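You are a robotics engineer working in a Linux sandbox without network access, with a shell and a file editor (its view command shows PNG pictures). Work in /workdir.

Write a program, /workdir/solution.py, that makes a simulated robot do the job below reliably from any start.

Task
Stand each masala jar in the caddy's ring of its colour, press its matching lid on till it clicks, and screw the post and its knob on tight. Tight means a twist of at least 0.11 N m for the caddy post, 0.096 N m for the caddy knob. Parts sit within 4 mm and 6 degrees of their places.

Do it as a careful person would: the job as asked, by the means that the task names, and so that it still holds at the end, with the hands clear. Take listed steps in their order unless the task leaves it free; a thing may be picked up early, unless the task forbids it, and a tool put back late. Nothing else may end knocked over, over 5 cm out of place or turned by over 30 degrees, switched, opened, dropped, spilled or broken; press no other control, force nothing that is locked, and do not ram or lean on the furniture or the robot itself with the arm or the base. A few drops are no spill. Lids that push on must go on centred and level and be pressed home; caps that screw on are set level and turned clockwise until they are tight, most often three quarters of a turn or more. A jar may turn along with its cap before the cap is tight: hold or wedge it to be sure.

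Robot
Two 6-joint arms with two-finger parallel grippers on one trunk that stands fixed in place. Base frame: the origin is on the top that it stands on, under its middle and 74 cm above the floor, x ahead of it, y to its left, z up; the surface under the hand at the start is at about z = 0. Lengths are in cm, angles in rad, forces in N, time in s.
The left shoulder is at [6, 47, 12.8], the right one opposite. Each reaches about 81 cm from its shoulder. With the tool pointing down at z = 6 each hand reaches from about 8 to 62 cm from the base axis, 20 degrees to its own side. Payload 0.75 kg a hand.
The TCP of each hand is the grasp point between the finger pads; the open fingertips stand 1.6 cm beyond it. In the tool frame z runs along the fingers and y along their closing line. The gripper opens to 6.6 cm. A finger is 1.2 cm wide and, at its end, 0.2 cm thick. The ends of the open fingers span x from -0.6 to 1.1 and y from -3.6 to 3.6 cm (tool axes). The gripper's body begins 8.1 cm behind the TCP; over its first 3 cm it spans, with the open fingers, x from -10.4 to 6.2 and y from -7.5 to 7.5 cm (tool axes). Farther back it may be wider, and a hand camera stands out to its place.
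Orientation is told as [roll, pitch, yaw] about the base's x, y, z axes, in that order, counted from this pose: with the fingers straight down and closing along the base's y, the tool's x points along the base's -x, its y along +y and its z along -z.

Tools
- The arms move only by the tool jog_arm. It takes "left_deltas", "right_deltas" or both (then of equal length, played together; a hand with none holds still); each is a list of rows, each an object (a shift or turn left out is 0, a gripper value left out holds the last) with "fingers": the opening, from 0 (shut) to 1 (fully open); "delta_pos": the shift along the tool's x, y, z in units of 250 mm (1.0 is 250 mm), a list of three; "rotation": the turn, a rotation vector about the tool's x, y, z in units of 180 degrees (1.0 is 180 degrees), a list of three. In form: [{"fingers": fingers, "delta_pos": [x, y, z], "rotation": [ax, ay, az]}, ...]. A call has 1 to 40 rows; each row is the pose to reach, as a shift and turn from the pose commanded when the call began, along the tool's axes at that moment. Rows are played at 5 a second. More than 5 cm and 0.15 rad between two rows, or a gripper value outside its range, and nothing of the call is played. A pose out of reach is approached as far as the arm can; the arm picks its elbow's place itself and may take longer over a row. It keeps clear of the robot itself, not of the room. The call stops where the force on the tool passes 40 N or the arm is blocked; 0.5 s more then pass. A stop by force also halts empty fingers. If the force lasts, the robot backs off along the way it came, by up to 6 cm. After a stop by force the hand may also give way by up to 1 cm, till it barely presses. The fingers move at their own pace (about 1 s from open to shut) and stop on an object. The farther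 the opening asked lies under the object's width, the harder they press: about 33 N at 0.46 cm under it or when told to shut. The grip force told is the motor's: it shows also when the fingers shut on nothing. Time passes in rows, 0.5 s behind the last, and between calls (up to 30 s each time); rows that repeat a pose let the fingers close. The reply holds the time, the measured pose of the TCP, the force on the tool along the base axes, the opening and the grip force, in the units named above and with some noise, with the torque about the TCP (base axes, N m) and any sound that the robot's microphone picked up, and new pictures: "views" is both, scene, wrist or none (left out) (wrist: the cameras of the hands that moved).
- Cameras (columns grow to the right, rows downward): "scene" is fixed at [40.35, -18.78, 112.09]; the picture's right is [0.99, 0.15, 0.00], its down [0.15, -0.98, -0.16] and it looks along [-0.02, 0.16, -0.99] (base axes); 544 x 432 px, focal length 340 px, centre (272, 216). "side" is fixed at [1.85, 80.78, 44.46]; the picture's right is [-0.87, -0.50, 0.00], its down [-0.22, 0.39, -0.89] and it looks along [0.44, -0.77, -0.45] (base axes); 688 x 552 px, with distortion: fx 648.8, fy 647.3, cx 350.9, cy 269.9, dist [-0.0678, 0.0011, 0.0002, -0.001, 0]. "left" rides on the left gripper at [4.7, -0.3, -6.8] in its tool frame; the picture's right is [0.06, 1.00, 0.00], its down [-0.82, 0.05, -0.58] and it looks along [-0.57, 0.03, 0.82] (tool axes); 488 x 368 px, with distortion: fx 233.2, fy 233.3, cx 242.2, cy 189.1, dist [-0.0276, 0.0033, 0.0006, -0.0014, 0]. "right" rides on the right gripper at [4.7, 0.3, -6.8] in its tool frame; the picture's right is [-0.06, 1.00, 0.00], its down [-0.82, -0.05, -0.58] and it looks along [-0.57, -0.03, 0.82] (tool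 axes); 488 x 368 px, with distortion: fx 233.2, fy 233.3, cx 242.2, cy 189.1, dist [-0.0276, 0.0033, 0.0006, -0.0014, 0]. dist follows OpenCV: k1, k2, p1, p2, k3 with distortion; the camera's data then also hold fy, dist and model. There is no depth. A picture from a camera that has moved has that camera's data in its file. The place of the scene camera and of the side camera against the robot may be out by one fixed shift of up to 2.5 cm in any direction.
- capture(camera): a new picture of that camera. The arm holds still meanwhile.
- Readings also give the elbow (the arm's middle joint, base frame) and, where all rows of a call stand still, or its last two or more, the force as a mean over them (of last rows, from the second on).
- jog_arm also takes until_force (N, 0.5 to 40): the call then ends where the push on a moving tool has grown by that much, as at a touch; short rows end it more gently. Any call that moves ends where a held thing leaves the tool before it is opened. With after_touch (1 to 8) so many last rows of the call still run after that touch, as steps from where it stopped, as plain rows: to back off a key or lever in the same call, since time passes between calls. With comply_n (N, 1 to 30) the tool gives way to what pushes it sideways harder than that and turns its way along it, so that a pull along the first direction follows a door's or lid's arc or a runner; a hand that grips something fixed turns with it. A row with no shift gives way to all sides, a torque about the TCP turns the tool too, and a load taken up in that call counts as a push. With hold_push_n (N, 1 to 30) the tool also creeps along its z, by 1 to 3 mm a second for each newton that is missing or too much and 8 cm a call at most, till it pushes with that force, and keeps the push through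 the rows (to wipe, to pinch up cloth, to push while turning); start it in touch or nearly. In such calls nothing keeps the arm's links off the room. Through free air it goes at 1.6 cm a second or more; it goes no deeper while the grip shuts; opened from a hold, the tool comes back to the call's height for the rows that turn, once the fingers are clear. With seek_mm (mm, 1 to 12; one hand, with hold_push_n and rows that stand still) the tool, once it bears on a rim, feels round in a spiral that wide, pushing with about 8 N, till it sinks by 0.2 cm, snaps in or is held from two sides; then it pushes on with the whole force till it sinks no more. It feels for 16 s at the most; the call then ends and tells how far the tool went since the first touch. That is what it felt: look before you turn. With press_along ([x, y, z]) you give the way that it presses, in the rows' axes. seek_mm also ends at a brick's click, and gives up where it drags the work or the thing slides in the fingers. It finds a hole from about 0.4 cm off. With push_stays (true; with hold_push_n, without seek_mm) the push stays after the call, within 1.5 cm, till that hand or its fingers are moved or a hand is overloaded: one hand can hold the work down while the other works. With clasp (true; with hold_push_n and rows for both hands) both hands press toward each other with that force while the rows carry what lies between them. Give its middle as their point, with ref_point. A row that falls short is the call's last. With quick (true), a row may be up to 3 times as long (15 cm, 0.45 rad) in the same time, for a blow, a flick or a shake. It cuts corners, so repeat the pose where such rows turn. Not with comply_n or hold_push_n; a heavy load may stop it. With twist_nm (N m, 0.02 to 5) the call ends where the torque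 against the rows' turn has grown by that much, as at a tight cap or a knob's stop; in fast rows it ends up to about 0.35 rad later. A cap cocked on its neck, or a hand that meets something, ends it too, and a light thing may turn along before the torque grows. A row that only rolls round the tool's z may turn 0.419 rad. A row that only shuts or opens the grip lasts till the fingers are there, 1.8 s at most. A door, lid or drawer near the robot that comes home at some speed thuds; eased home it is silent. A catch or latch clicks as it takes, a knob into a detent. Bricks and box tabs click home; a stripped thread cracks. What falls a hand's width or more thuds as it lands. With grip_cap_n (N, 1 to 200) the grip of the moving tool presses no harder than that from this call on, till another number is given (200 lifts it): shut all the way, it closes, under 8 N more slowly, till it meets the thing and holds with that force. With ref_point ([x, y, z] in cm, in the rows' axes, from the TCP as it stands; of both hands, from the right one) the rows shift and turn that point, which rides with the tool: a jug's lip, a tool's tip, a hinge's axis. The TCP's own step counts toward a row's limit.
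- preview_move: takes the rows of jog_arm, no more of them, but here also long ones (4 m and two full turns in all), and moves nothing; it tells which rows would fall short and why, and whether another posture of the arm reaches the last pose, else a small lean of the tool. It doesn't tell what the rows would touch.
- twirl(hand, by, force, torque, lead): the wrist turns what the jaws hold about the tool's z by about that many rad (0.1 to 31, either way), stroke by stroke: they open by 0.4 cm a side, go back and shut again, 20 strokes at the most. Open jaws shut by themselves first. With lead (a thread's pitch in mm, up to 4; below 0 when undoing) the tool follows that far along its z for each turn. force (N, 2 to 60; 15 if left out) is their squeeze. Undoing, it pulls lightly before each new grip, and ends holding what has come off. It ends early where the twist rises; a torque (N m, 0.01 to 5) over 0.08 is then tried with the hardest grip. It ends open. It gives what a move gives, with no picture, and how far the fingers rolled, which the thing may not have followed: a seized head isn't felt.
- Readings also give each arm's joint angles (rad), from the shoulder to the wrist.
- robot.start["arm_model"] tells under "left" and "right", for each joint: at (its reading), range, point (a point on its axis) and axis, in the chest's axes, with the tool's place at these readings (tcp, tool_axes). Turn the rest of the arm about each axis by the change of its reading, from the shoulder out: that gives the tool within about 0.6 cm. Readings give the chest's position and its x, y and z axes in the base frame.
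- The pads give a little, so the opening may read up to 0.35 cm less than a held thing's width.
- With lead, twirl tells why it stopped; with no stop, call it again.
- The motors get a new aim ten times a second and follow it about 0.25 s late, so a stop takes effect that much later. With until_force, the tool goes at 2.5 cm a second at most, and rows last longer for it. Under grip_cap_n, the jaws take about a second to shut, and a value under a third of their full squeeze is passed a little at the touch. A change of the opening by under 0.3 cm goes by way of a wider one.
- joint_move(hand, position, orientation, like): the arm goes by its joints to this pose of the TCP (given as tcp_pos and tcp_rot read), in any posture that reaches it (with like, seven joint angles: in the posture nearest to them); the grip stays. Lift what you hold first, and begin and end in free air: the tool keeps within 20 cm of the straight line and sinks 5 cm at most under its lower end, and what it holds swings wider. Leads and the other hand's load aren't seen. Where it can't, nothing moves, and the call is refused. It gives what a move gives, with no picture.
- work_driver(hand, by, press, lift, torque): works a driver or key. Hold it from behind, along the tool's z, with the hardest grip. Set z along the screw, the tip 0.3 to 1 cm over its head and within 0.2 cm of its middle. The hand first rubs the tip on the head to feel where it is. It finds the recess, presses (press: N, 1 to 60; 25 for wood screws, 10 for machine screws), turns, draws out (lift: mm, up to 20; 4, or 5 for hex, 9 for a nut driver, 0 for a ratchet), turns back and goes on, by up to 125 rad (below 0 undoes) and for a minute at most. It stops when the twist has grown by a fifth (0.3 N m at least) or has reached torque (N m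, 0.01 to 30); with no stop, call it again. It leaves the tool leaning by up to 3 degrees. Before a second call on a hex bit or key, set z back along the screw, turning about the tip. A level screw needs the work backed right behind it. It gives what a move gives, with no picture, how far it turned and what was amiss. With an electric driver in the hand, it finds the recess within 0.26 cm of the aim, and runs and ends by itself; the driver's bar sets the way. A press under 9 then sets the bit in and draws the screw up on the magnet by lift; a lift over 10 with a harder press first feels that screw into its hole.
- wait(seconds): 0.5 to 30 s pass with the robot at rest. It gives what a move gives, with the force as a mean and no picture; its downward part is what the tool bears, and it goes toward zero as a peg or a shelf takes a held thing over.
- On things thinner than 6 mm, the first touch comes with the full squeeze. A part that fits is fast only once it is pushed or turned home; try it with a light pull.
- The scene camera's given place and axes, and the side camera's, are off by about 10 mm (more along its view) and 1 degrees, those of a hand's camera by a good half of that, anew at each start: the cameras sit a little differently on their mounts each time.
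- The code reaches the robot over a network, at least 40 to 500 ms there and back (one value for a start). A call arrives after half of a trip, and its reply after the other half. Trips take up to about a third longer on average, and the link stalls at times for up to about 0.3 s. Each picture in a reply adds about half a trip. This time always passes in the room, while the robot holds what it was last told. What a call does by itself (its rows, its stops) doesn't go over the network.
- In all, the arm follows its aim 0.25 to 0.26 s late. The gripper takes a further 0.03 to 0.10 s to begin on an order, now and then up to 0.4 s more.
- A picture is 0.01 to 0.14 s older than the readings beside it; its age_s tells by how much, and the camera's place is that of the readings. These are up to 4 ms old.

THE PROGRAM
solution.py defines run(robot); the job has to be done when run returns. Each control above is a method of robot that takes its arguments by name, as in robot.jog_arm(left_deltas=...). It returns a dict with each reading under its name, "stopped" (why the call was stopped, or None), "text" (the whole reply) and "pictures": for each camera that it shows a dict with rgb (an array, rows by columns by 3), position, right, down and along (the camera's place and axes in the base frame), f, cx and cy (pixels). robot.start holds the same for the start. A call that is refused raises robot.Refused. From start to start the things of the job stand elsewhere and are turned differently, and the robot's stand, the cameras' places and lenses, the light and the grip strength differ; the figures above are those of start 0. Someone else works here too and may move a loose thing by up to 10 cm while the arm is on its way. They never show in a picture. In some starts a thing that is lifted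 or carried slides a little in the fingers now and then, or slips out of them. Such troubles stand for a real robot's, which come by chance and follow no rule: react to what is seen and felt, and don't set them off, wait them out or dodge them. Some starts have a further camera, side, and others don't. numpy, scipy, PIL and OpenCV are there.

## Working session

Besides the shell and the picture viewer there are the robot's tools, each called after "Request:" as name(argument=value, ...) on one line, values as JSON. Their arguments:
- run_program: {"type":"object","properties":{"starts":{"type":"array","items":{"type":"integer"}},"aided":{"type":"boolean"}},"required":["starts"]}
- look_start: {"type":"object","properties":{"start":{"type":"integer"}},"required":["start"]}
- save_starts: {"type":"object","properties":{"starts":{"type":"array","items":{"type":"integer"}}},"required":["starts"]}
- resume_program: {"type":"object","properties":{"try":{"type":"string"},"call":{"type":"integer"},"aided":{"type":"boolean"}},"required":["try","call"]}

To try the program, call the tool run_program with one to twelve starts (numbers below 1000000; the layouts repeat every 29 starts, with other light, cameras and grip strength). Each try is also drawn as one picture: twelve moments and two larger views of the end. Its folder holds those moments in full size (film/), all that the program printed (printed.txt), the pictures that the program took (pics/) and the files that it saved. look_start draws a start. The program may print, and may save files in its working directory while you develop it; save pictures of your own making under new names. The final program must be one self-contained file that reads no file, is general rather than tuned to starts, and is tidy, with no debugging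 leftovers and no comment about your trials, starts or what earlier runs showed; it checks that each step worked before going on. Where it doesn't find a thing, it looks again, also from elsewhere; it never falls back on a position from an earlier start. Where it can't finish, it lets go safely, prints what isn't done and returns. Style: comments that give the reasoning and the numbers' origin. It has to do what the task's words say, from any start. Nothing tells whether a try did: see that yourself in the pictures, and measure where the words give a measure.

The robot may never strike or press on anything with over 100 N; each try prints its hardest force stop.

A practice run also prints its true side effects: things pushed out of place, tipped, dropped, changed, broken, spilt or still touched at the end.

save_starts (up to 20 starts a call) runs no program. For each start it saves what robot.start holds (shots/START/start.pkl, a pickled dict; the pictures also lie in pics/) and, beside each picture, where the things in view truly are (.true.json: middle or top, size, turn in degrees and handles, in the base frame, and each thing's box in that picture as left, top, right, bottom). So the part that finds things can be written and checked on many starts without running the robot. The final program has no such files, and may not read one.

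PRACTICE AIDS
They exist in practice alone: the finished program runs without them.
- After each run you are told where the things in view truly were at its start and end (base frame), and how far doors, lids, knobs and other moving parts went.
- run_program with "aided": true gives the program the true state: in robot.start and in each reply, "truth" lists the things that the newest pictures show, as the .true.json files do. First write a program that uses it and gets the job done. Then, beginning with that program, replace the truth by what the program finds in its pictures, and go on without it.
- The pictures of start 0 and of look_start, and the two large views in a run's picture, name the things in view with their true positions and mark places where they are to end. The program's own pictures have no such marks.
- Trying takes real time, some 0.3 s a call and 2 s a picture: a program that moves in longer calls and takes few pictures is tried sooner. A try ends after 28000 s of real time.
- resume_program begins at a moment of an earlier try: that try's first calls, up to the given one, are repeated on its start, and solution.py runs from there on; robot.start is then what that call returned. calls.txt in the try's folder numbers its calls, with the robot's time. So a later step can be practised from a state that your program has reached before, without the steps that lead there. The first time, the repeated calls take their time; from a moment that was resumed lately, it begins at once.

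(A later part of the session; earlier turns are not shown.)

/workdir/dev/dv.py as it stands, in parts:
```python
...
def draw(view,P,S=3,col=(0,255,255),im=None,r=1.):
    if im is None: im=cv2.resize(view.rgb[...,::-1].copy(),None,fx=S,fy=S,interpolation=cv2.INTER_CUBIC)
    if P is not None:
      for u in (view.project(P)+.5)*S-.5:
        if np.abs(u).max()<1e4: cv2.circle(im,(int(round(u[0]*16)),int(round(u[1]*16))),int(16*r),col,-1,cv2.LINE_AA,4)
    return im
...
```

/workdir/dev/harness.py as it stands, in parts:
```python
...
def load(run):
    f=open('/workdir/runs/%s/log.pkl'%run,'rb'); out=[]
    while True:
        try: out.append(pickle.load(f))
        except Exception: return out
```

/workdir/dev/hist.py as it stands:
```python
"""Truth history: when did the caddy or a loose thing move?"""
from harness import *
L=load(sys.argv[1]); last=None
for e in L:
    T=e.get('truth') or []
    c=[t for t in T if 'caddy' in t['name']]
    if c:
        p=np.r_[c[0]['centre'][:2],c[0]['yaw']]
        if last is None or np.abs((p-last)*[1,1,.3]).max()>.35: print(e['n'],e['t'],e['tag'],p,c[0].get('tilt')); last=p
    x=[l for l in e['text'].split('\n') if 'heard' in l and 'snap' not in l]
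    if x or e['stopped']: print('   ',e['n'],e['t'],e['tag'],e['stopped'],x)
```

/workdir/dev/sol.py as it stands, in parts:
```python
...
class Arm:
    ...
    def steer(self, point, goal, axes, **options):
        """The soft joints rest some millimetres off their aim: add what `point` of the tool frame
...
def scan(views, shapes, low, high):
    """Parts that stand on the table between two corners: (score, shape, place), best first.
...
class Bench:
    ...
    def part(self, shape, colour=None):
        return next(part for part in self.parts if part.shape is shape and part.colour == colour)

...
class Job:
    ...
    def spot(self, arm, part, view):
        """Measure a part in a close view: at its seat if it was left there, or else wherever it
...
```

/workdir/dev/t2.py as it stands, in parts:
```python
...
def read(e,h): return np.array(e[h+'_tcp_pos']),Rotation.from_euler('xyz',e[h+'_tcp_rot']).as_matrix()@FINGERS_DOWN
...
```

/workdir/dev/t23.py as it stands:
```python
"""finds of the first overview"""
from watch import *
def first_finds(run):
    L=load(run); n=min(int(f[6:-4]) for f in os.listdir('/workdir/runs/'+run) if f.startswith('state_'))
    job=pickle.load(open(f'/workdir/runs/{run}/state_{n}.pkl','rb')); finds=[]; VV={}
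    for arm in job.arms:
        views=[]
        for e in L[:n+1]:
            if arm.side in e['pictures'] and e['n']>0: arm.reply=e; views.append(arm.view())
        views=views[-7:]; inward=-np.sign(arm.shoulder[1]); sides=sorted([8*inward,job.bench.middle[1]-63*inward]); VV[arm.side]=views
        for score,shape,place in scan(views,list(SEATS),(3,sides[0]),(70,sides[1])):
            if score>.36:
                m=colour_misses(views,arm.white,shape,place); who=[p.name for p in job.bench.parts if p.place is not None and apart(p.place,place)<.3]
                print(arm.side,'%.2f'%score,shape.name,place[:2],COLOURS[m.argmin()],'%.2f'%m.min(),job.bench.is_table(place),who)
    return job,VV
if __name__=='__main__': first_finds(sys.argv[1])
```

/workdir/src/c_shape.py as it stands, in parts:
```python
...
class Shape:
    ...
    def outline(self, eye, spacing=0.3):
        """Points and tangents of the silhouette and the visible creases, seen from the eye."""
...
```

Request:
run_program(starts=[103,104,105,106], aided=true)

```text
start 103: the program ran to its end; ended at 721 s after 362 calls; force stops 0; side effects: none; picture: runs/031_start103/film.png
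truly, at the start (base frame, cm): spice caddy middle [35.0, 4.1, 1.5], turned -92.0 degrees; masala jar middle [43.4, -18.3, 3.6], turned -22.0 degrees; masala jar middle [46.9, 24.5, 3.6], turned -50.0 degrees; masala jar middle [56.2, 40.6, 3.2], turned 52.0 degrees; masala jar middle [38.4, -36.8, 3.6], turned 6.0 degrees; masala jar middle [47.6, 52.7, 3.2], turned -124.0 degrees; masala jar middle [38.3, -46.4, 3.2], turned 175.0 degrees; masala jar middle [36.8, 27.9, 3.6], turned -25.0 degrees; masala jar middle [47.7, -30.2, 3.6], turned -9.0 degrees; masala jar lid middle [25.7, 30.6, 1.9], turned -81.0 degrees; masala jar lid middle [8.3, -29.3, 1.5], turned -176.0 degrees; masala jar lid middle [27.3, -36.5, 1.9], turned -90.0 degrees; masala jar lid middle [37.1, 43.5, 1.9], turned -90.0 degrees; masala jar lid middle [37.1, -27.0, 1.9], turned -90.0 degrees; masala jar lid middle [27.3, 43.5, 1.9], turned -90.0 degrees; masala jar lid middle [27.3, -17.5, 1.9], turned -90.0 degrees
truly, at the end (base frame, cm): spice caddy middle [35.0, 4.1, 1.5], turned -92.0 degrees; masala jar middle [44.0, 3.9, 4.4], turned -46.0 degrees; masala jar middle [41.2, -2.5, 4.4], turned -104.0 degrees; masala jar middle [34.8, -5.1, 4.4], turned 41.0 degrees; masala jar middle [28.5, -2.1, 4.4], turned 105.0 degrees; masala jar middle [25.9, 4.3, 4.4], turned 166.0 degrees; masala jar middle [28.8, 10.7, 4.4], turned -129.0 degrees; masala jar middle [35.3, 13.3, 4.4], turned -41.0 degrees; masala jar middle [41.7, 10.3, 4.4], turned 80.0 degrees; masala jar lid middle [44.0, 3.9, 8.6], turned -87.0 degrees; masala jar lid middle [41.2, -2.5, 8.6], turned 44.0 degrees; masala jar lid middle [34.8, -5.1, 8.6], turned -57.0 degrees; masala jar lid middle [28.5, -2.1,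 8.6], turned -144.0 degrees; masala jar lid middle [25.9, 4.3, 8.6], turned -50.0 degrees; masala jar lid middle [28.8, 10.7, 8.6], turned -133.0 degrees; masala jar lid middle [35.3, 13.3, 8.6], turned -33.0 degrees
Trying again: the red jar rests on its ring's rim.
Trying again: no hand can get at the post and its seat.
Trying again: no hand can get at the post and its seat.
Trying again: no hand can get at the post and its seat.
Trying again: no hand can get at the post and its seat.
Trying again: no hand can get at the post and its seat.
Trying again: no hand can get at the post and its seat.
Trying again: no hand can get at the post and its seat.
Trying again: no hand can get at the post and its seat.
Trying again: no hand can get at the post and its seat.
Trying again: no hand can get at the post and its seat.
Not done: post, knob.

start 104: the program ran to its end; ended at 1022 s after 503 calls; force stops 0; side effects: none; picture: runs/031_start104/film.png
truly, at the start (base frame, cm): spice caddy middle [39.6, -6.5, 1.5], turned -90.0 degrees; masala jar middle [35.1, -27.5, 3.6], turned -170.0 degrees; masala jar middle [47.7, 17.4, 3.6], turned 47.0 degrees; masala jar middle [27.4, 24.9, 3.6], turned -56.0 degrees; masala jar middle [62.8, -43.3, 3.2], turned 160.0 degrees; masala jar middle [22.0, 43.7, 3.2], turned 6.0 degrees; masala jar middle [32.2, -59.3, 3.2], turned 36.0 degrees; masala jar middle [37.1, 14.5, 3.6], turned 150.0 degrees; masala jar middle [37.9, -46.5, 3.6], turned -17.0 degrees; masala jar lid middle [8.8, 31.6, 1.5], turned 80.0 degrees; masala jar lid middle [27.3, -37.0, 1.9], turned -90.0 degrees; masala jar lid middle [26.8, -48.2, 1.9], turned 125.0 degrees; masala jar lid middle [54.2, 43.8, 1.5], turned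 113.0 degrees; masala jar lid middle [37.1, -37.0, 1.9], turned -90.0 degrees; masala jar lid middle [37.0, 27.1, 1.9], turned -27.0 degrees; masala jar lid middle [27.3, -27.5, 1.9], turned -90.0 degrees
truly, at the end (base frame, cm): spice caddy middle [38.9, -7.1, 1.5], turned -94.0 degrees; masala jar middle [47.9, -7.7, 4.4], turned -136.0 degrees; masala jar middle [45.0, -13.9, 4.4], turned -36.0 degrees; masala jar middle [38.3, -16.1, 4.4], turned -127.0 degrees; masala jar middle [32.0, -13.1, 4.4], turned -135.0 degrees; masala jar middle [29.8, -6.5, 4.4], turned -64.0 degrees; masala jar middle [32.9, -0.2, 4.4], turned 33.0 degrees; masala jar middle [39.6, 2.0, 4.4], turned 136.0 degrees; masala jar middle [45.7, -1.1, 4.4], turned 29.0 degrees; masala jar lid middle [47.9, -7.7, 8.6], turned 44.0 degrees; masala jar lid middle [45.0, -13.9, 8.6], turned -72.0 degrees; masala jar lid middle [38.3, -16.1, 8.6], turned 169.0 degrees; masala jar lid middle [32.0, -13.1, 8.6], turned 5.0 degrees; masala jar lid middle [29.8, -6.5, 8.6], turned -53.0 degrees; masala jar lid middle [32.9, -0.2, 8.6], turned -62.0 degrees; masala jar lid middle [39.6, 2.0, 8.6], turned -85.0 degrees
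Trying again: the fingers shut to 3.39 cm, which is not the knob's width.
Done: jars, lids, post and knob are in place.

start 105: the program ran to its end; ended at 1098 s after 549 calls; force stops 0; side effects: none; picture: runs/031_start105/film.png
truly, at the start (base frame, cm): spice caddy middle [39.6, -6.5, 1.5], turned -90.0 degrees; masala jar middle [39.4, -28.9, 3.6], turned 2.0 degrees; masala jar middle [46.9, 14.5, 3.6], turned -50.0 degrees; masala jar middle [35.5, 29.8, 3.6], turned 0.0 degrees; masala jar middle [48.1, -41.2, 3.6], turned -30.0 degrees; masala jar middle [31.4, 43.5, 3.2], turned -173.0 degrees; masala jar middle [38.0, -57.8, 3.2], turned -17.0 degrees; masala jar middle [35.0, 20.3, 3.6], turned 94.0 degrees; masala jar middle [11.5, -17.1, 3.2], turned 118.0 degrees; masala jar lid middle [42.1, 44.8, 1.5], turned -14.0 degrees; masala jar lid middle [27.3, -37.0, 1.9], turned -90.0 degrees; masala jar lid middle [27.3, -46.5, 1.9], turned -90.0 degrees; masala jar lid middle [46.8, 33.6, 1.9], turned 11.0 degrees; masala jar lid middle [37.1, -37.0, 1.9], turned -90.0 degrees; masala jar lid middle [27.3, 33.5, 1.9], turned -90.0 degrees; masala jar lid middle [18.0, -36.9, 1.5], turned -22.0 degrees
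truly, at the end (base frame, cm): spice caddy middle [38.9, -7.3, 1.5], turned -94.0 degrees; masala jar middle [48.0, -7.9, 4.4], turned 43.0 degrees; masala jar middle [44.8, -14.1, 4.4], turned -130.0 degrees; masala jar middle [38.4, -16.3, 4.4], turned -84.0 degrees; masala jar middle [31.9, -13.2, 4.4], turned 82.0 degrees; masala jar middle [29.8, -6.5, 4.4], turned 115.0 degrees; masala jar middle [33.0, -0.3, 4.4], turned 47.0 degrees; masala jar middle [39.6, 1.7, 4.4], turned 85.0 degrees; masala jar middle [45.7, -1.3, 4.4], turned 84.0 degrees; masala jar lid middle [48.0, -7.9, 8.6], turned -125.0 degrees; masala jar lid middle [44.8, -14.1, 8.6], turned -76.0 degrees; masala jar lid middle [38.4, -16.3, 8.6], turned -53.0 degrees; masala jar lid middle [31.9, -13.2, 8.6], turned -67.0 degrees; masala jar lid middle [29.8, -6.5, 8.6], turned -53.0 degrees; masala jar lid middle [33.0, -0.3, 8.6], turned -122.0 degrees; masala jar lid middle [39.6, 1.7, 8.6], turned 125.0 degrees
Trying again: the right arm fell short of its aim.
Trying again: the right arm fell short of its aim.
Trying again: the white lid did not click.
Trying again: the knob does not stand on its stud.
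Done: jars, lids, post and knob are in place.

start 106: the program ran to its end; ended at 996 s after 490 calls; force stops 0; side effects: none; picture: runs/031_start106/film.png
truly, at the start (base frame, cm): spice caddy middle [39.6, -11.5, 1.5], turned -90.0 degrees; masala jar middle [36.7, -32.2, 3.6], turned -90.0 degrees; masala jar middle [43.7, 13.6, 3.6], turned -94.0 degrees; masala jar middle [57.2, 21.6, 3.2], turned 164.0 degrees; masala jar middle [46.7, -44.4, 3.6], turned -107.0 degrees; masala jar middle [56.3, 31.9, 3.2], turned 54.0 degrees; masala jar middle [36.7, -51.2, 3.6], turned 110.0 degrees; masala jar middle [49.7, 41.7, 3.2], turned -127.0 degrees; masala jar middle [46.5, -32.2, 3.6], turned -170.0 degrees; masala jar lid middle [28.4, 25.1, 1.9], turned -69.0 degrees; masala jar lid middle [32.7, -41.8, 1.9], turned -173.0 degrees; masala jar lid middle [26.9, -51.2, 1.9], turned -90.0 degrees; masala jar lid middle [37.1, 28.5, 1.9], turned -90.0 degrees; masala jar lid middle [36.4, -65.2, 1.5], turned 75.0 degrees; masala jar lid middle [15.9, 24.7, 1.5], turned 178.0 degrees; masala jar lid middle [26.9, -32.2, 1.9], turned -90.0 degrees
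truly, at the end (base frame, cm): spice caddy middle [39.6, -11.5, 1.5], turned -90.0 degrees; masala jar middle [48.5, -11.5, 4.4], turned -38.0 degrees; masala jar middle [45.9, -17.9, 4.4], turned -169.0 degrees; masala jar middle [39.5, -20.5, 4.4], turned 77.0 degrees; masala jar middle [33.2, -17.8, 4.4], turned 6.0 degrees; masala jar middle [30.5, -11.6, 4.4], turned -4.0 degrees; masala jar middle [33.1, -5.0, 4.4], turned 165.0 degrees; masala jar middle [39.7, -2.5, 4.4], turned -176.0 degrees; masala jar middle [46.1, -5.0, 4.4], turned -144.0 degrees; masala jar lid middle [48.5, -11.5, 8.6], turned -139.0 degrees; masala jar lid middle [45.9, -17.9, 8.6], turned -146.0 degrees; masala jar lid middle [39.5, -20.5, 8.6], turned -39.0 degrees; masala jar lid middle [33.2, -17.8, 8.6], turned -166.0 degrees; masala jar lid middle [30.5, -11.6, 8.6], turned 65.0 degrees; masala jar lid middle [33.1, -5.0, 8.6], turned -177.0 degrees; masala jar lid middle [39.7, -2.5, 8.6], turned -73.0 degrees
Done: jars, lids, post and knob are in place.
```

```bash
cd /workdir; for s in 103 104 105 106; do echo "== $s"; python3 dev/hist.py 031_start$s | cut -c1-150; done; grep -B32 -A3 "TROUBLE in stand_jar" runs/031_start103/detail.txt | cut -c1-150 | tail -28; grep -A3 "trip post" runs/031_start103/detail.txt | head -5
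```

```text
== 103
0 0.0  [ 35.    4.1 -92. ] 0
== 104
0 0.0  [ 39.6  -6.5 -90. ] 0
    401 768.3 screw stopped in row 12 (right hand): the torque grew by the amount asked; the commanded pose is now the measured one []
466 915.3 screw [ 39.3  -7.  -91. ] 0
478 959.3 screw [ 39.   -7.1 -93. ] 0
    490 997.8 screw stopped in row 23 (right hand): the torque grew by the amount asked; the commanded pose is now the measured one []
== 105
0 0.0  [ 39.6  -6.5 -90. ] 0
    438 833.9 screw stopped in row 13 (right hand): the torque grew by the amount asked; the commanded pose is now the measured one []
511 977.8 screw [ 39.3  -6.8 -92. ] 0
528 1037.9 screw [ 39.   -7.2 -94. ] 0
    539 1076.2 screw stopped in row 26 (right hand): the torque grew by the amount asked; the commanded pose is now the measured one []
== 106
0 0.0  [ 39.6 -11.5 -90. ] 0
    406 766.2 screw stopped in row 12 (right hand): the torque grew by the amount asked; the commanded pose is now the measured one []
    477 971.8 screw stopped in row 25 (right hand): the torque grew by the amount asked; the commanded pose is now the measured one []
  [75] fit spot: d [-0.019  0.063 -0.269] turn [ 0.  0. -0.] sup 0.89 n 95 sd [0.05  0.063 0.202]
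[75 t=176.1] recover
[75 t=176.1] trip red jar
[75 t=176.1] plan red jar
  plan left lean 0.00 yaws -1.40 -0.80 from [14.228  0.207 -0.069] wait None
[76 t=181.4] pick left red jar 
  [77] fit spot: d [-0.016 -0.138 -0.134] turn [-0. -0.  0.] sup 0.95 n 103 sd [0.059 0.069 0.249]
  [79] steer r -0.02 t 0.03 z -0.03 ang 0.011 F [0.9, -1.0, 1.7]
  [79] fit pick: d [ 0.027 -0.022 -0.109] turn [-0. -0. -0.] sup 0.85 n 93 sd [0.042 0.054 0.115]
  [80] steer r -0.07 t 0.11 z -0.02 ang 0.009 F [-0.4, -0.2, 2.3]
  [81] steer r 0.03 t 0.09 z -0.00 ang 0.008 F [0.0, -0.9, 1.2]
  width 5.44 grip 21.5
[82 t=192.4] bring_over left 
  [83] load: d [ 0.016 -0.082  0.073] turn [ 0.721  0.211 -0.   ] foot [ 0.286 -0.082  6.023] at [39.981  4.115  9.337]
  [83] fit fit_caddy: d [ 0.03   0.026 -0.036] turn [ 0.    -0.    -0.135] sup 0.77 n 272 sd [0.034 0.042 0.084]
  [83] fit bring_over: d [-0.008 -0.012  0.017] turn [ 0. -0. -0.] sup 0.77 n 75 sd [0.074 0.083 0.206]
  [85] steer r -0.14 t 0.09 z -0.44 ang 0.014 F [6.1, -7.1, 0.6]
  [85] load: d [ 0.005  0.001 -0.003] turn [-0.006  0.058  0.   ] foot [ 0.291 -0.081  6.02 ] at [41.905 10.232  3.419]
  [86] steer r -0.13 t 0.06 z 0.29 ang 0.015 F [0.3, 0.4, -0.6]
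  [87] steer r -0.08 t 0.03 z 0.04 ang 0.013 F [-0.3, 1.3, -2.5]
[87 t=201.4] stand_jar left  
  [88] steer r 0.55 t -0.09 z 1.27 ang 0.014 F [1.1, -0.7, 1.9]
  [89] steer r 0.07 t 0.01 z 0.57 ang 0.021 F [-2.4, 2.3, 14.2]
  [90] steer r 0.04 t 0.01 z 0.57 ang 0.014 F [-9.4, 10.0, 15.1]
  TROUBLE in stand_jar the red jar rests on its ring's rim
  TROUBLE in trip the red jar rests on its ring's rim
[90 t=204.3] recover
[92 t=206.1] put_down left  
[338 t=629.2] trip post
[338 t=629.2] search post
[361 t=708.4] plan post
  TROUBLE in plan no hand can get at the post and its seat
--
```

```bash
cd /workdir && grep -B14 -A2 "TROUBLE in screw" runs/031_start104/detail.txt | cut -c1-150; echo =====; grep -B7 -A1 -E "TROUBLE in (pick|bring_over|put_down|check_seat)" runs/031_start105/detail.txt | cut -c1-150; echo ====; grep -B24 -A1 "TROUBLE in press_lid" runs/031_start105/detail.txt | cut -c1-150; echo ====; grep -B14 -A12 "TROUBLE in screw" runs/031_start105/detail.txt | cut -c1-150
```

```text
  on stud z 0.57
[432 t=816.4] screw right   
  [433] roll 2.40 of 2.40 tw 0.066
  stroke end: tw 0.066 z 0.53 None
  [436] steer r -0.16 t 0.03 z 0.22 ang 0.010 F [-5.1, -7.0, -2.5]
  [436] fit fit_close: d [ 0.003 -0.     0.006] turn [-0. -0. -0.] sup 0.54 n 29 sd [0.114 0.057 0.166]
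  [437] steer r -0.05 t 0.06 z -0.03 ang 0.008 F [-6.2, -6.9, -3.2]
  [438] steer r 0.01 t 0.07 z -0.06 ang 0.008 F [-6.3, -6.2, -2.2]
  regrip z 0.53 width 3.65
  [440] roll 4.90 of 4.90 tw 0.028
  stroke end: tw 0.028 z 0.43 None
  [443] steer r 0.11 t -0.01 z -0.19 ang 0.004 F [2.9, 3.4, 2.1]
  [443] fit fit_close: d [ 0.004 -0.001  0.008] turn [ 0. -0. -0.] sup 0.63 n 39 sd [0.092 0.057 0.14 ]
  [444] steer r 0.01 t 0.02 z -0.16 ang 0.006 F [4.1, 5.2, 2.8]
  TROUBLE in screw the fingers shut to 3.39 cm, which is not the knob's width
  TROUBLE in trip the fingers shut to 3.39 cm, which is not the knob's width
[445 t=855.6] recover
=====
  seat off [-0.074  0.016  0.   ] tilt 0.0 true [48.7, -6.5, 8.6] tilt 0
[228 t=442.9] recover
[228 t=442.9] trip white lid
[228 t=442.9] plan white lid
  plan right lean 0.25 yaws -0.69 0.97 from [ 18.151 -36.638   0.2  ] wait None
[228 t=442.9] pick right white lid 
  [229] fit spot: d [ 0.146 -0.083 -0.264] turn [0. 0. 0.] sup 0.95 n 93 sd [0.09  0.078 0.237]
  TROUBLE in pick the right arm fell short of its aim
  TROUBLE in trip the right arm fell short of its aim
[230 t=449.5] recover
[233 t=452.6] trip white lid
[233 t=452.6] plan white lid
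  plan right lean 0.25 yaws -0.87 0.97 from [ 18.003 -36.822  -0.064] wait None
[233 t=452.6] pick right white lid 
  [234] fit spot: d [ 0.041 -0.132 -0.24 ] turn [0. 0. 0.] sup 0.92 n 90 sd [0.071 0.079 0.218]
  TROUBLE in pick the right arm fell short of its aim
  TROUBLE in trip the right arm fell short of its aim
====
  [241] steer r 0.08 t -0.27 z -0.26 ang 0.003 F [-0.4, -0.2, 2.7]
  [241] fit pick: d [-0.03   0.038  0.104] turn [-0.  0. -0.] sup 0.89 n 80 sd [0.047 0.048 0.1  ]
  [242] steer r 0.07 t -0.02 z -0.01 ang 0.004 F [1.1, 0.2, 0.6]
  [243] steer r -0.22 t 0.07 z 0.17 ang 0.006 F [0.4, 1.2, 3.5]
  [244] steer r -0.12 t 0.10 z 0.03 ang 0.007 F [0.1, 0.3, 2.9]
  [245] steer r -0.15 t 0.09 z -0.07 ang 0.007 F [-0.2, 1.0, 2.9]
  [246] steer r -0.10 t -0.06 z -0.23 ang 0.011 F [-1.1, -1.3, 2.5]
  width 1.36 grip 32.9
[247 t=471.4] bring_over right 
  [248] load: d [ 0.042 -0.001 -0.017] turn [ 0.154 -1.066 -0.   ] foot [ 0.856 -0.001  2.905] at [33.362  7.074 11.272]
  [248] fit fit_caddy: d [-0.014 -0.084  0.13 ] turn [-0.    -0.     0.827] sup 0.65 n 86 sd [0.119 0.041 0.149]
  [248] fit bring_over: d [-0.028 -0.007  0.026] turn [ 0. -0. -0.] sup 0.83 n 62 sd [0.142 0.044 0.145]
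  [250] steer r 0.00 t 0.04 z -0.61 ang 0.016 F [7.3, 11.5, 1.3]
  [250] load: d [-0.011  0.005  0.002] turn [ 0.002 -0.119 -0.   ] foot [0.845 0.004 2.907] at [39.579  2.714  8.251]
  [251] steer r 0.02 t 0.05 z 0.11 ang 0.014 F [4.4, 9.6, 0.6]
  true lid-jar [-0.2  0.2  5.2] thought [-0.025  0.036  0.988] tilt 1
[251 t=482.1] press_lid right  
  [252] steer r -0.03 t 0.05 z 0.34 ang 0.007 F [6.7, 10.8, 3.3]
  [253] steer r -0.03 t 0.01 z 0.48 ang 0.002 F [5.6, 9.5, 4.5]
  [254] steer r 0.11 t 0.01 z 0.48 ang 0.008 F [2.3, 4.8, 4.0]
  [255] steer r 0.18 t -0.01 z 0.45 ang 0.015 F [4.3, 7.4, 8.6]
  [256] steer r 0.20 t -0.03 z 0.49 ang 0.022 F [1.2, 3.0, 7.3]
  [257] steer r 0.18 t -0.04 z 0.50 ang 0.020 F [2.1, 5.0, 10.2]
  [258] steer r -0.05 t -0.06 z 0.43 ang 0.007 F [-1.8, -3.4, 9.8]
  TROUBLE in press_lid the white lid did not click
  TROUBLE in trip the white lid did not click
====
  [483] load: d [-0.004 -0.005 -0.032] turn [-0.  0.  0.] foot [-0.007 -0.     2.472] at [39.681 -6.35  12.928]
  on stud z 0.53
[483 t=901.1] screw right   
  [484] roll 2.40 of 2.40 tw 0.020
  stroke end: tw 0.020 z 0.50 None
  [487] steer r 0.10 t 0.14 z 0.12 ang 0.005 F [1.7, 2.3, 1.3]
  [487] fit fit_close: d [-0.003 -0.003 -0.009] turn [-0. -0. -0.] sup 0.52 n 30 sd [0.077 0.056 0.126]
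  [488] steer r -0.01 t 0.13 z -0.37 ang 0.004 F [5.4, 7.0, 2.2]
  [489] steer r -0.02 t -0.07 z -0.36 ang 0.004 F [0.0, -1.2, -2.5]
  regrip z 0.53 width 3.50
  [491] roll 4.90 of 4.90 tw 0.015
  stroke end: tw 0.015 z 0.44 None
  [494] steer r 0.02 t -0.16 z -0.25 ang 0.004 F [-0.5, 0.5, -0.9]
  [494] fit fit_close: d [-0.002 -0.005 -0.01 ] turn [-0.  0. -0.] sup 0.44 n 25 sd [0.093 0.054 0.12 ]
  TROUBLE in screw the knob does not stand on its stud
  TROUBLE in trip the knob does not stand on its stud
[494 t=936.7] recover
[497 t=940.1] trip knob
[497 t=940.1] plan knob
  plan right lean 0.00 yaws 0.88 0.88 from [39.643 -6.326 12.832] wait None
[497 t=940.1] pick right knob 
  [498] fit fit_caddy: d [-0.011  0.027  0.028] turn [-0.     0.    -0.111] sup 0.70 n 701 sd [0.031 0.034 0.095]
  [498] fit spot: d [-0.076  0.012  0.429] turn [-0. -0. -0.] sup 0.74 n 40 sd [0.116 0.163 0.474]
  [500] steer r 0.15 t 0.07 z -1.51 ang 0.025 F [8.4, 10.8, 3.3]
  [500] fit pick: d [ 0.024 -0.007 -0.077] turn [-0.  0.  0.] sup 0.63 n 34 sd [0.073 0.074 0.181]
  [501] steer r -0.08 t 0.05 z 0.04 ang 0.007 F [7.8, 8.9, 2.7]
  [502] steer r -0.05 t 0.06 z 0.14 ang 0.006 F [7.6, 9.0, 1.8]
```

View /workdir/runs/031_start103/film.png

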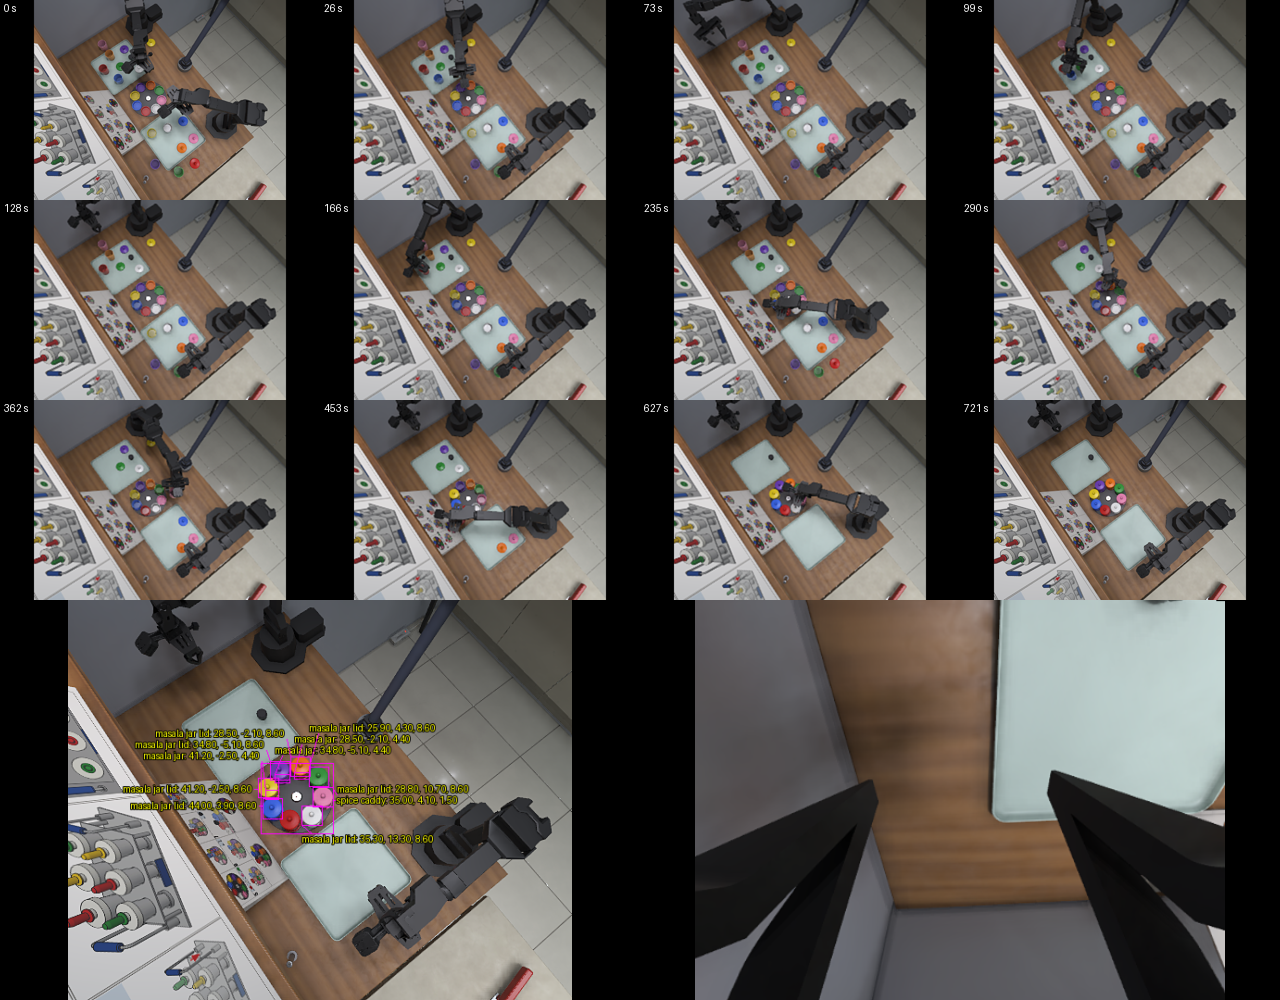

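```bash
cd /workdir && python3 dev/t23.py 031_start103 | grep -E "post|knob" | grep True; grep -E "^(229|230|231|234|235|236) " runs/031_start105/replies.txt | cut -c1-420; python3 - <<'EOF'
import re,glob
for r in sorted(glob.glob('/workdir/runs/03[01]*/detail.txt')):
    t=open(r).read(); out=[]
    for m in re.finditer(r'press_lid (\w+).*\n((?:  \[\d+\] steer.*\n)+)',t):
        F=[float(x) for x in re.findall(r', (-?[\d.]+)\]',m.group(2))]; out.append('%d:%.0f/%.0f'%(len(F),max(F[:-1] or [0]),F[-1]))
    print(r[14:26],*out)
    print('   grip',*re.findall(r'grip ([\d.]+)',t)[:30])
    print('   spot', [m for m in re.findall(r'trip ([\w ]+)\n.*\n.*\n.*\n.*fit spot.*\n.*recover',t)])
EOF
sed -n '/put_down left/,+3p' runs/031_start103/detail.txt | grep -A2 "^\[92" | cut -c1-150; grep -E "^(8[2-9]|9[0-2]) " runs/031_start103/replies.txt | cut -c1-200
```

```text
left 0.41 post [66.493 44.246] orange 0.16 True []
right 0.77 knob [ 27.349 -27.551] white 0.11 True ['knob']
229 t=448.5 pick jog_arm {'right_deltas': 18, 'views': 'wrist'} | [17.31, -35.43, 12.09] [0.04, -0.276, -0.707] F[0.4, -0.1, 2.8] T[-0.12, 0.07, -0.01] w6.56 g0.0 | 
230 t=449.5 pick jog_arm {'right_deltas': 1} | [17.95, -36.16, 8.4] [0.038, -0.274, -0.704] F[0.4, -0.3, 1.9] T[-0.1, 0.04, -0.04] w3.19 g0.0 | right hand out of reach, approached as far as the arm can: row 1 (row 1: the arm would meet the robot's body; short by 0.9 cm and 0.0 rad)
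231 t=450.4 recover jog_arm {'right_deltas': 1} | [17.93, -36.18, 8.34] [0.038, -0.274, -0.704] F[-0.3, 0.3, 2.1] T[-0.1, 0.09, -0.06] w3.19 g0.0 | 
234 t=455.7 pick jog_arm {'right_deltas': 8, 'views': 'wrist'} | [17.92, -35.58, 11.44] [0.033, -0.281, -0.88] F[-0.3, 0.2, 2.1] T[-0.11, 0.09, -0.05] w6.59 g0.1 | 
235 t=457.4 pick jog_arm {'right_deltas': 1} | [18.6, -36.6, 7.41] [0.031, -0.279, -0.875] F[-0.6, 1.2, 2.0] T[-0.1, 0.07, -0.05] w3.19 g0.0 | right hand out of reach, approached as far as the arm can: row 1 (row 1: the arm would meet the robot's body; short by 0.4 cm and 0.0 rad)
236 t=458.3 recover jog_arm {'right_deltas': 1} | [18.59, -36.62, 7.4] [0.03, -0.279, -0.874] F[-0.4, 0.2, 1.6] T[-0.1, 0.06, -0.08] w3.19 g0.1 | 
030_start101 4:10/10 5:7/4 5:10/6 4:1/8 7:21/19 3:4/7
   grip 33.1 32.5 32.7 33.3 32.7 32.8 32.5 33.0 32.8 32.6 33.1 32.9 32.7 32.8 32.8 33.0 32.9 32.7 32.6 32.8 33.1 33.0 33.2 33.3 32.9 32.6 32.9 33.0 33.3 33.4
   spot []
030_start102 3:3/9 6:8/7 4:6/6 3:7/7 3:3/6 3:1/7 3:6/3 3:4/5
   grip 27.9 27.8 27.7 28.2 28.4 27.8 27.4 27.5 27.9 27.7 27.4 28.1 27.8 27.9 27.6 28.0 28.2 28.2 27.7 27.9 28.1 27.8 27.9
   spot ['knob']
031_start103 7:13/12 2:2/8 3:5/3 5:7/7 5:3/4 5:5/2 3:5/6 2:2/10
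   grip 22.2 21.5 21.8 21.5 21.6 22.1 21.9 21.5 21.4 21.7 22.2 21.7 22.2 21.9 22.3 21.4 22.0 22.0 22.2
   spot ['blue jar']
031_start104 2:1/3 7:8/8 6:6/6 4:5/8 3:4/8 2:3/5 2:5/6 2:1/12
   grip 27.7 26.9 28.5 27.4 27.7 28.0 28.1 27.4 27.9 27.7 27.9 28.3 28.8 28.8 28.3 28.4 27.8 28.0 28.2 28.6 28.1 28.0 27.7 27.9
   spot []
031_start105 3:3/5 3:4/5 7:10/10 6:7/7 3:3/5 3:2/8 3:2/5 4:10/12 2:2/5
   grip 33.1 32.8 32.6 32.8 32.8 32.5 32.3 33.6 32.9 32.8 33.5 33.2 33.2 32.9 33.1 33.1 33.2 32.8 33.2 32.7 33.1 32.5 33.1 33.0 32.7 33.1
   spot ['yellow jar', 'yellow jar']
031_start106 5:6/8 6:8/8 5:9/4 2:2/2 5:10/10 4:5/11 2:9/8 2:2/12
   grip 32.8 33.2 32.8 33.0 32.5 33.1 33.0 33.0 33.5 32.6 32.7 32.8 33.2 32.8 33.4 33.0 32.7 32.5 32.6 33.2 32.8 33.1 33.1
   spot []
[92 t=206.1] put_down left  
  [93] load: d [-0.449  0.061 -0.515] turn [-0.854 -7.747 -0.   ] foot [-0.157 -0.02   5.505] at [14.045 -0.486  3.316]
  [94] steer r -0.09 t 0.13 z 0.13 ang 0.037 F [-1.6, 6.5, -0.1]
82 t=192.4 pick jog_arm {'left_deltas': 1, 'grip_cap_n': 200} | [14.52, 0.05, 5.81] [0.06, 0.014, -1.428] F[0.0, 0.2, 6.4] T[0.15, 0.05, 0.0] w5.44 g21.5 | 
83 t=196.1 bring_over jog_arm {'left_deltas': 14, 'views': 'wrist'} | [40.19, 4.18, 15.21] [0.058, 0.025, -0.794] F[3.4, -5.3, 2.5] T[0.15, 0.01, -0.01] w5.44 g22.4 | 
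84 t=198.2 bring_over jog_arm {'left_deltas': 6} | [42.15, 10.22, 9.95] [0.075, 0.026, -0.813] F[4.9, -5.9, -0.2] T[0.09, 0.13, 0.0] w5.44 g21.7 | 
85 t=199.5 bring_over jog_arm {'left_deltas': 3, 'views': 'wrist'} | [42.1, 10.26, 9.34] [0.073, 0.023, -0.817] F[6.1, -7.1, 0.6] T[0.09, 0.08, -0.01] w5.44 g21.3 | 
86 t=200.5 bring_over jog_arm {'left_deltas': 1} | [42.09, 10.23, 9.36] [0.073, 0.023, -0.818] F[0.3, 0.4, -0.6] T[0.12, 0.06, 0.03] w5.44 g21.8 | 
87 t=201.4 bring_over jog_arm {'left_deltas': 1} | [42.09, 10.18, 9.4] [0.073, 0.021, -0.818] F[-0.3, 1.3, -2.5] T[0.05, 0.02, 0.01] w5.44 g21.8 | 
88 t=202.3 stand_jar jog_arm {'left_deltas': 1} | [42.32, 9.74, 9.14] [0.074, -0.005, -0.822] F[1.1, -0.7, 1.9] T[0.12, 0.05, -0.01] w5.44 g22.0 | 
89 t=203.4 stand_jar jog_arm {'left_deltas': 2} | [42.02, 10.16, 7.7] [0.077, -0.012, -0.822] F[-2.4, 2.3, 14.2] T[0.18, 0.12, 0.06] w5.37 g21.0 | 
90 t=204.3 stand_jar jog_arm {'left_deltas': 1} | [42.03, 10.15, 7.7] [0.077, -0.005, -0.822] F[-9.4, 10.0, 15.1] T[-0.12, -0.02, 0.02] w5.35 g20.0 | 
91 t=205.2 recover jog_arm {'left_deltas': 1} | [42.02, 10.17, 7.67] [0.077, -0.004, -0.822] F[-8.9, 9.8, 15.9] T[-0.02, -0.01, 0.04] w5.35 g19.8 | 
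92 t=206.1 recover jog_arm {'left_deltas': 1} | [41.85, 10.35, 8.61] [0.079, 0.026, -0.827] F[-2.6, 2.4, -1.2] T[-0.03, -0.1, -0.02] w5.35 g20.2 | 
```

```bash
cd /workdir && cat > dev/t24.py <<'EOF'
from t23 import *
import io,contextlib
with contextlib.redirect_stdout(io.StringIO()): job,VV=first_finds('031_start103')
ims=[]
F=scan(VV['left'],[POST],(45,35),(70,66))[:5]
for f in F: print(f[0],f[2])
for v in VV['left']:
    im=None
    for s,sh,p in F[:2]: im=draw(v,p+POST.outline(v.eye-p,1.5)[0],1,(0,255,255),im)
    ims.append(im)
ims.append(ims[0]*0)
cv2.imwrite('/tmp/m.png',np.vstack([np.hstack(ims[:4]),np.hstack(ims[4:])]))
print(pickle.load(open('/workdir/runs/031_start103/state_361.pkl','rb')).bench.part(POST).place)
EOF
rm -f /tmp/m.png; python3 dev/t24.py
```

```text
0.45108014 [66.406 44.07   0.2  ]
0.22189814 [55.159 36.451  0.2  ]
[66.469 44.226  0.2  ]
```

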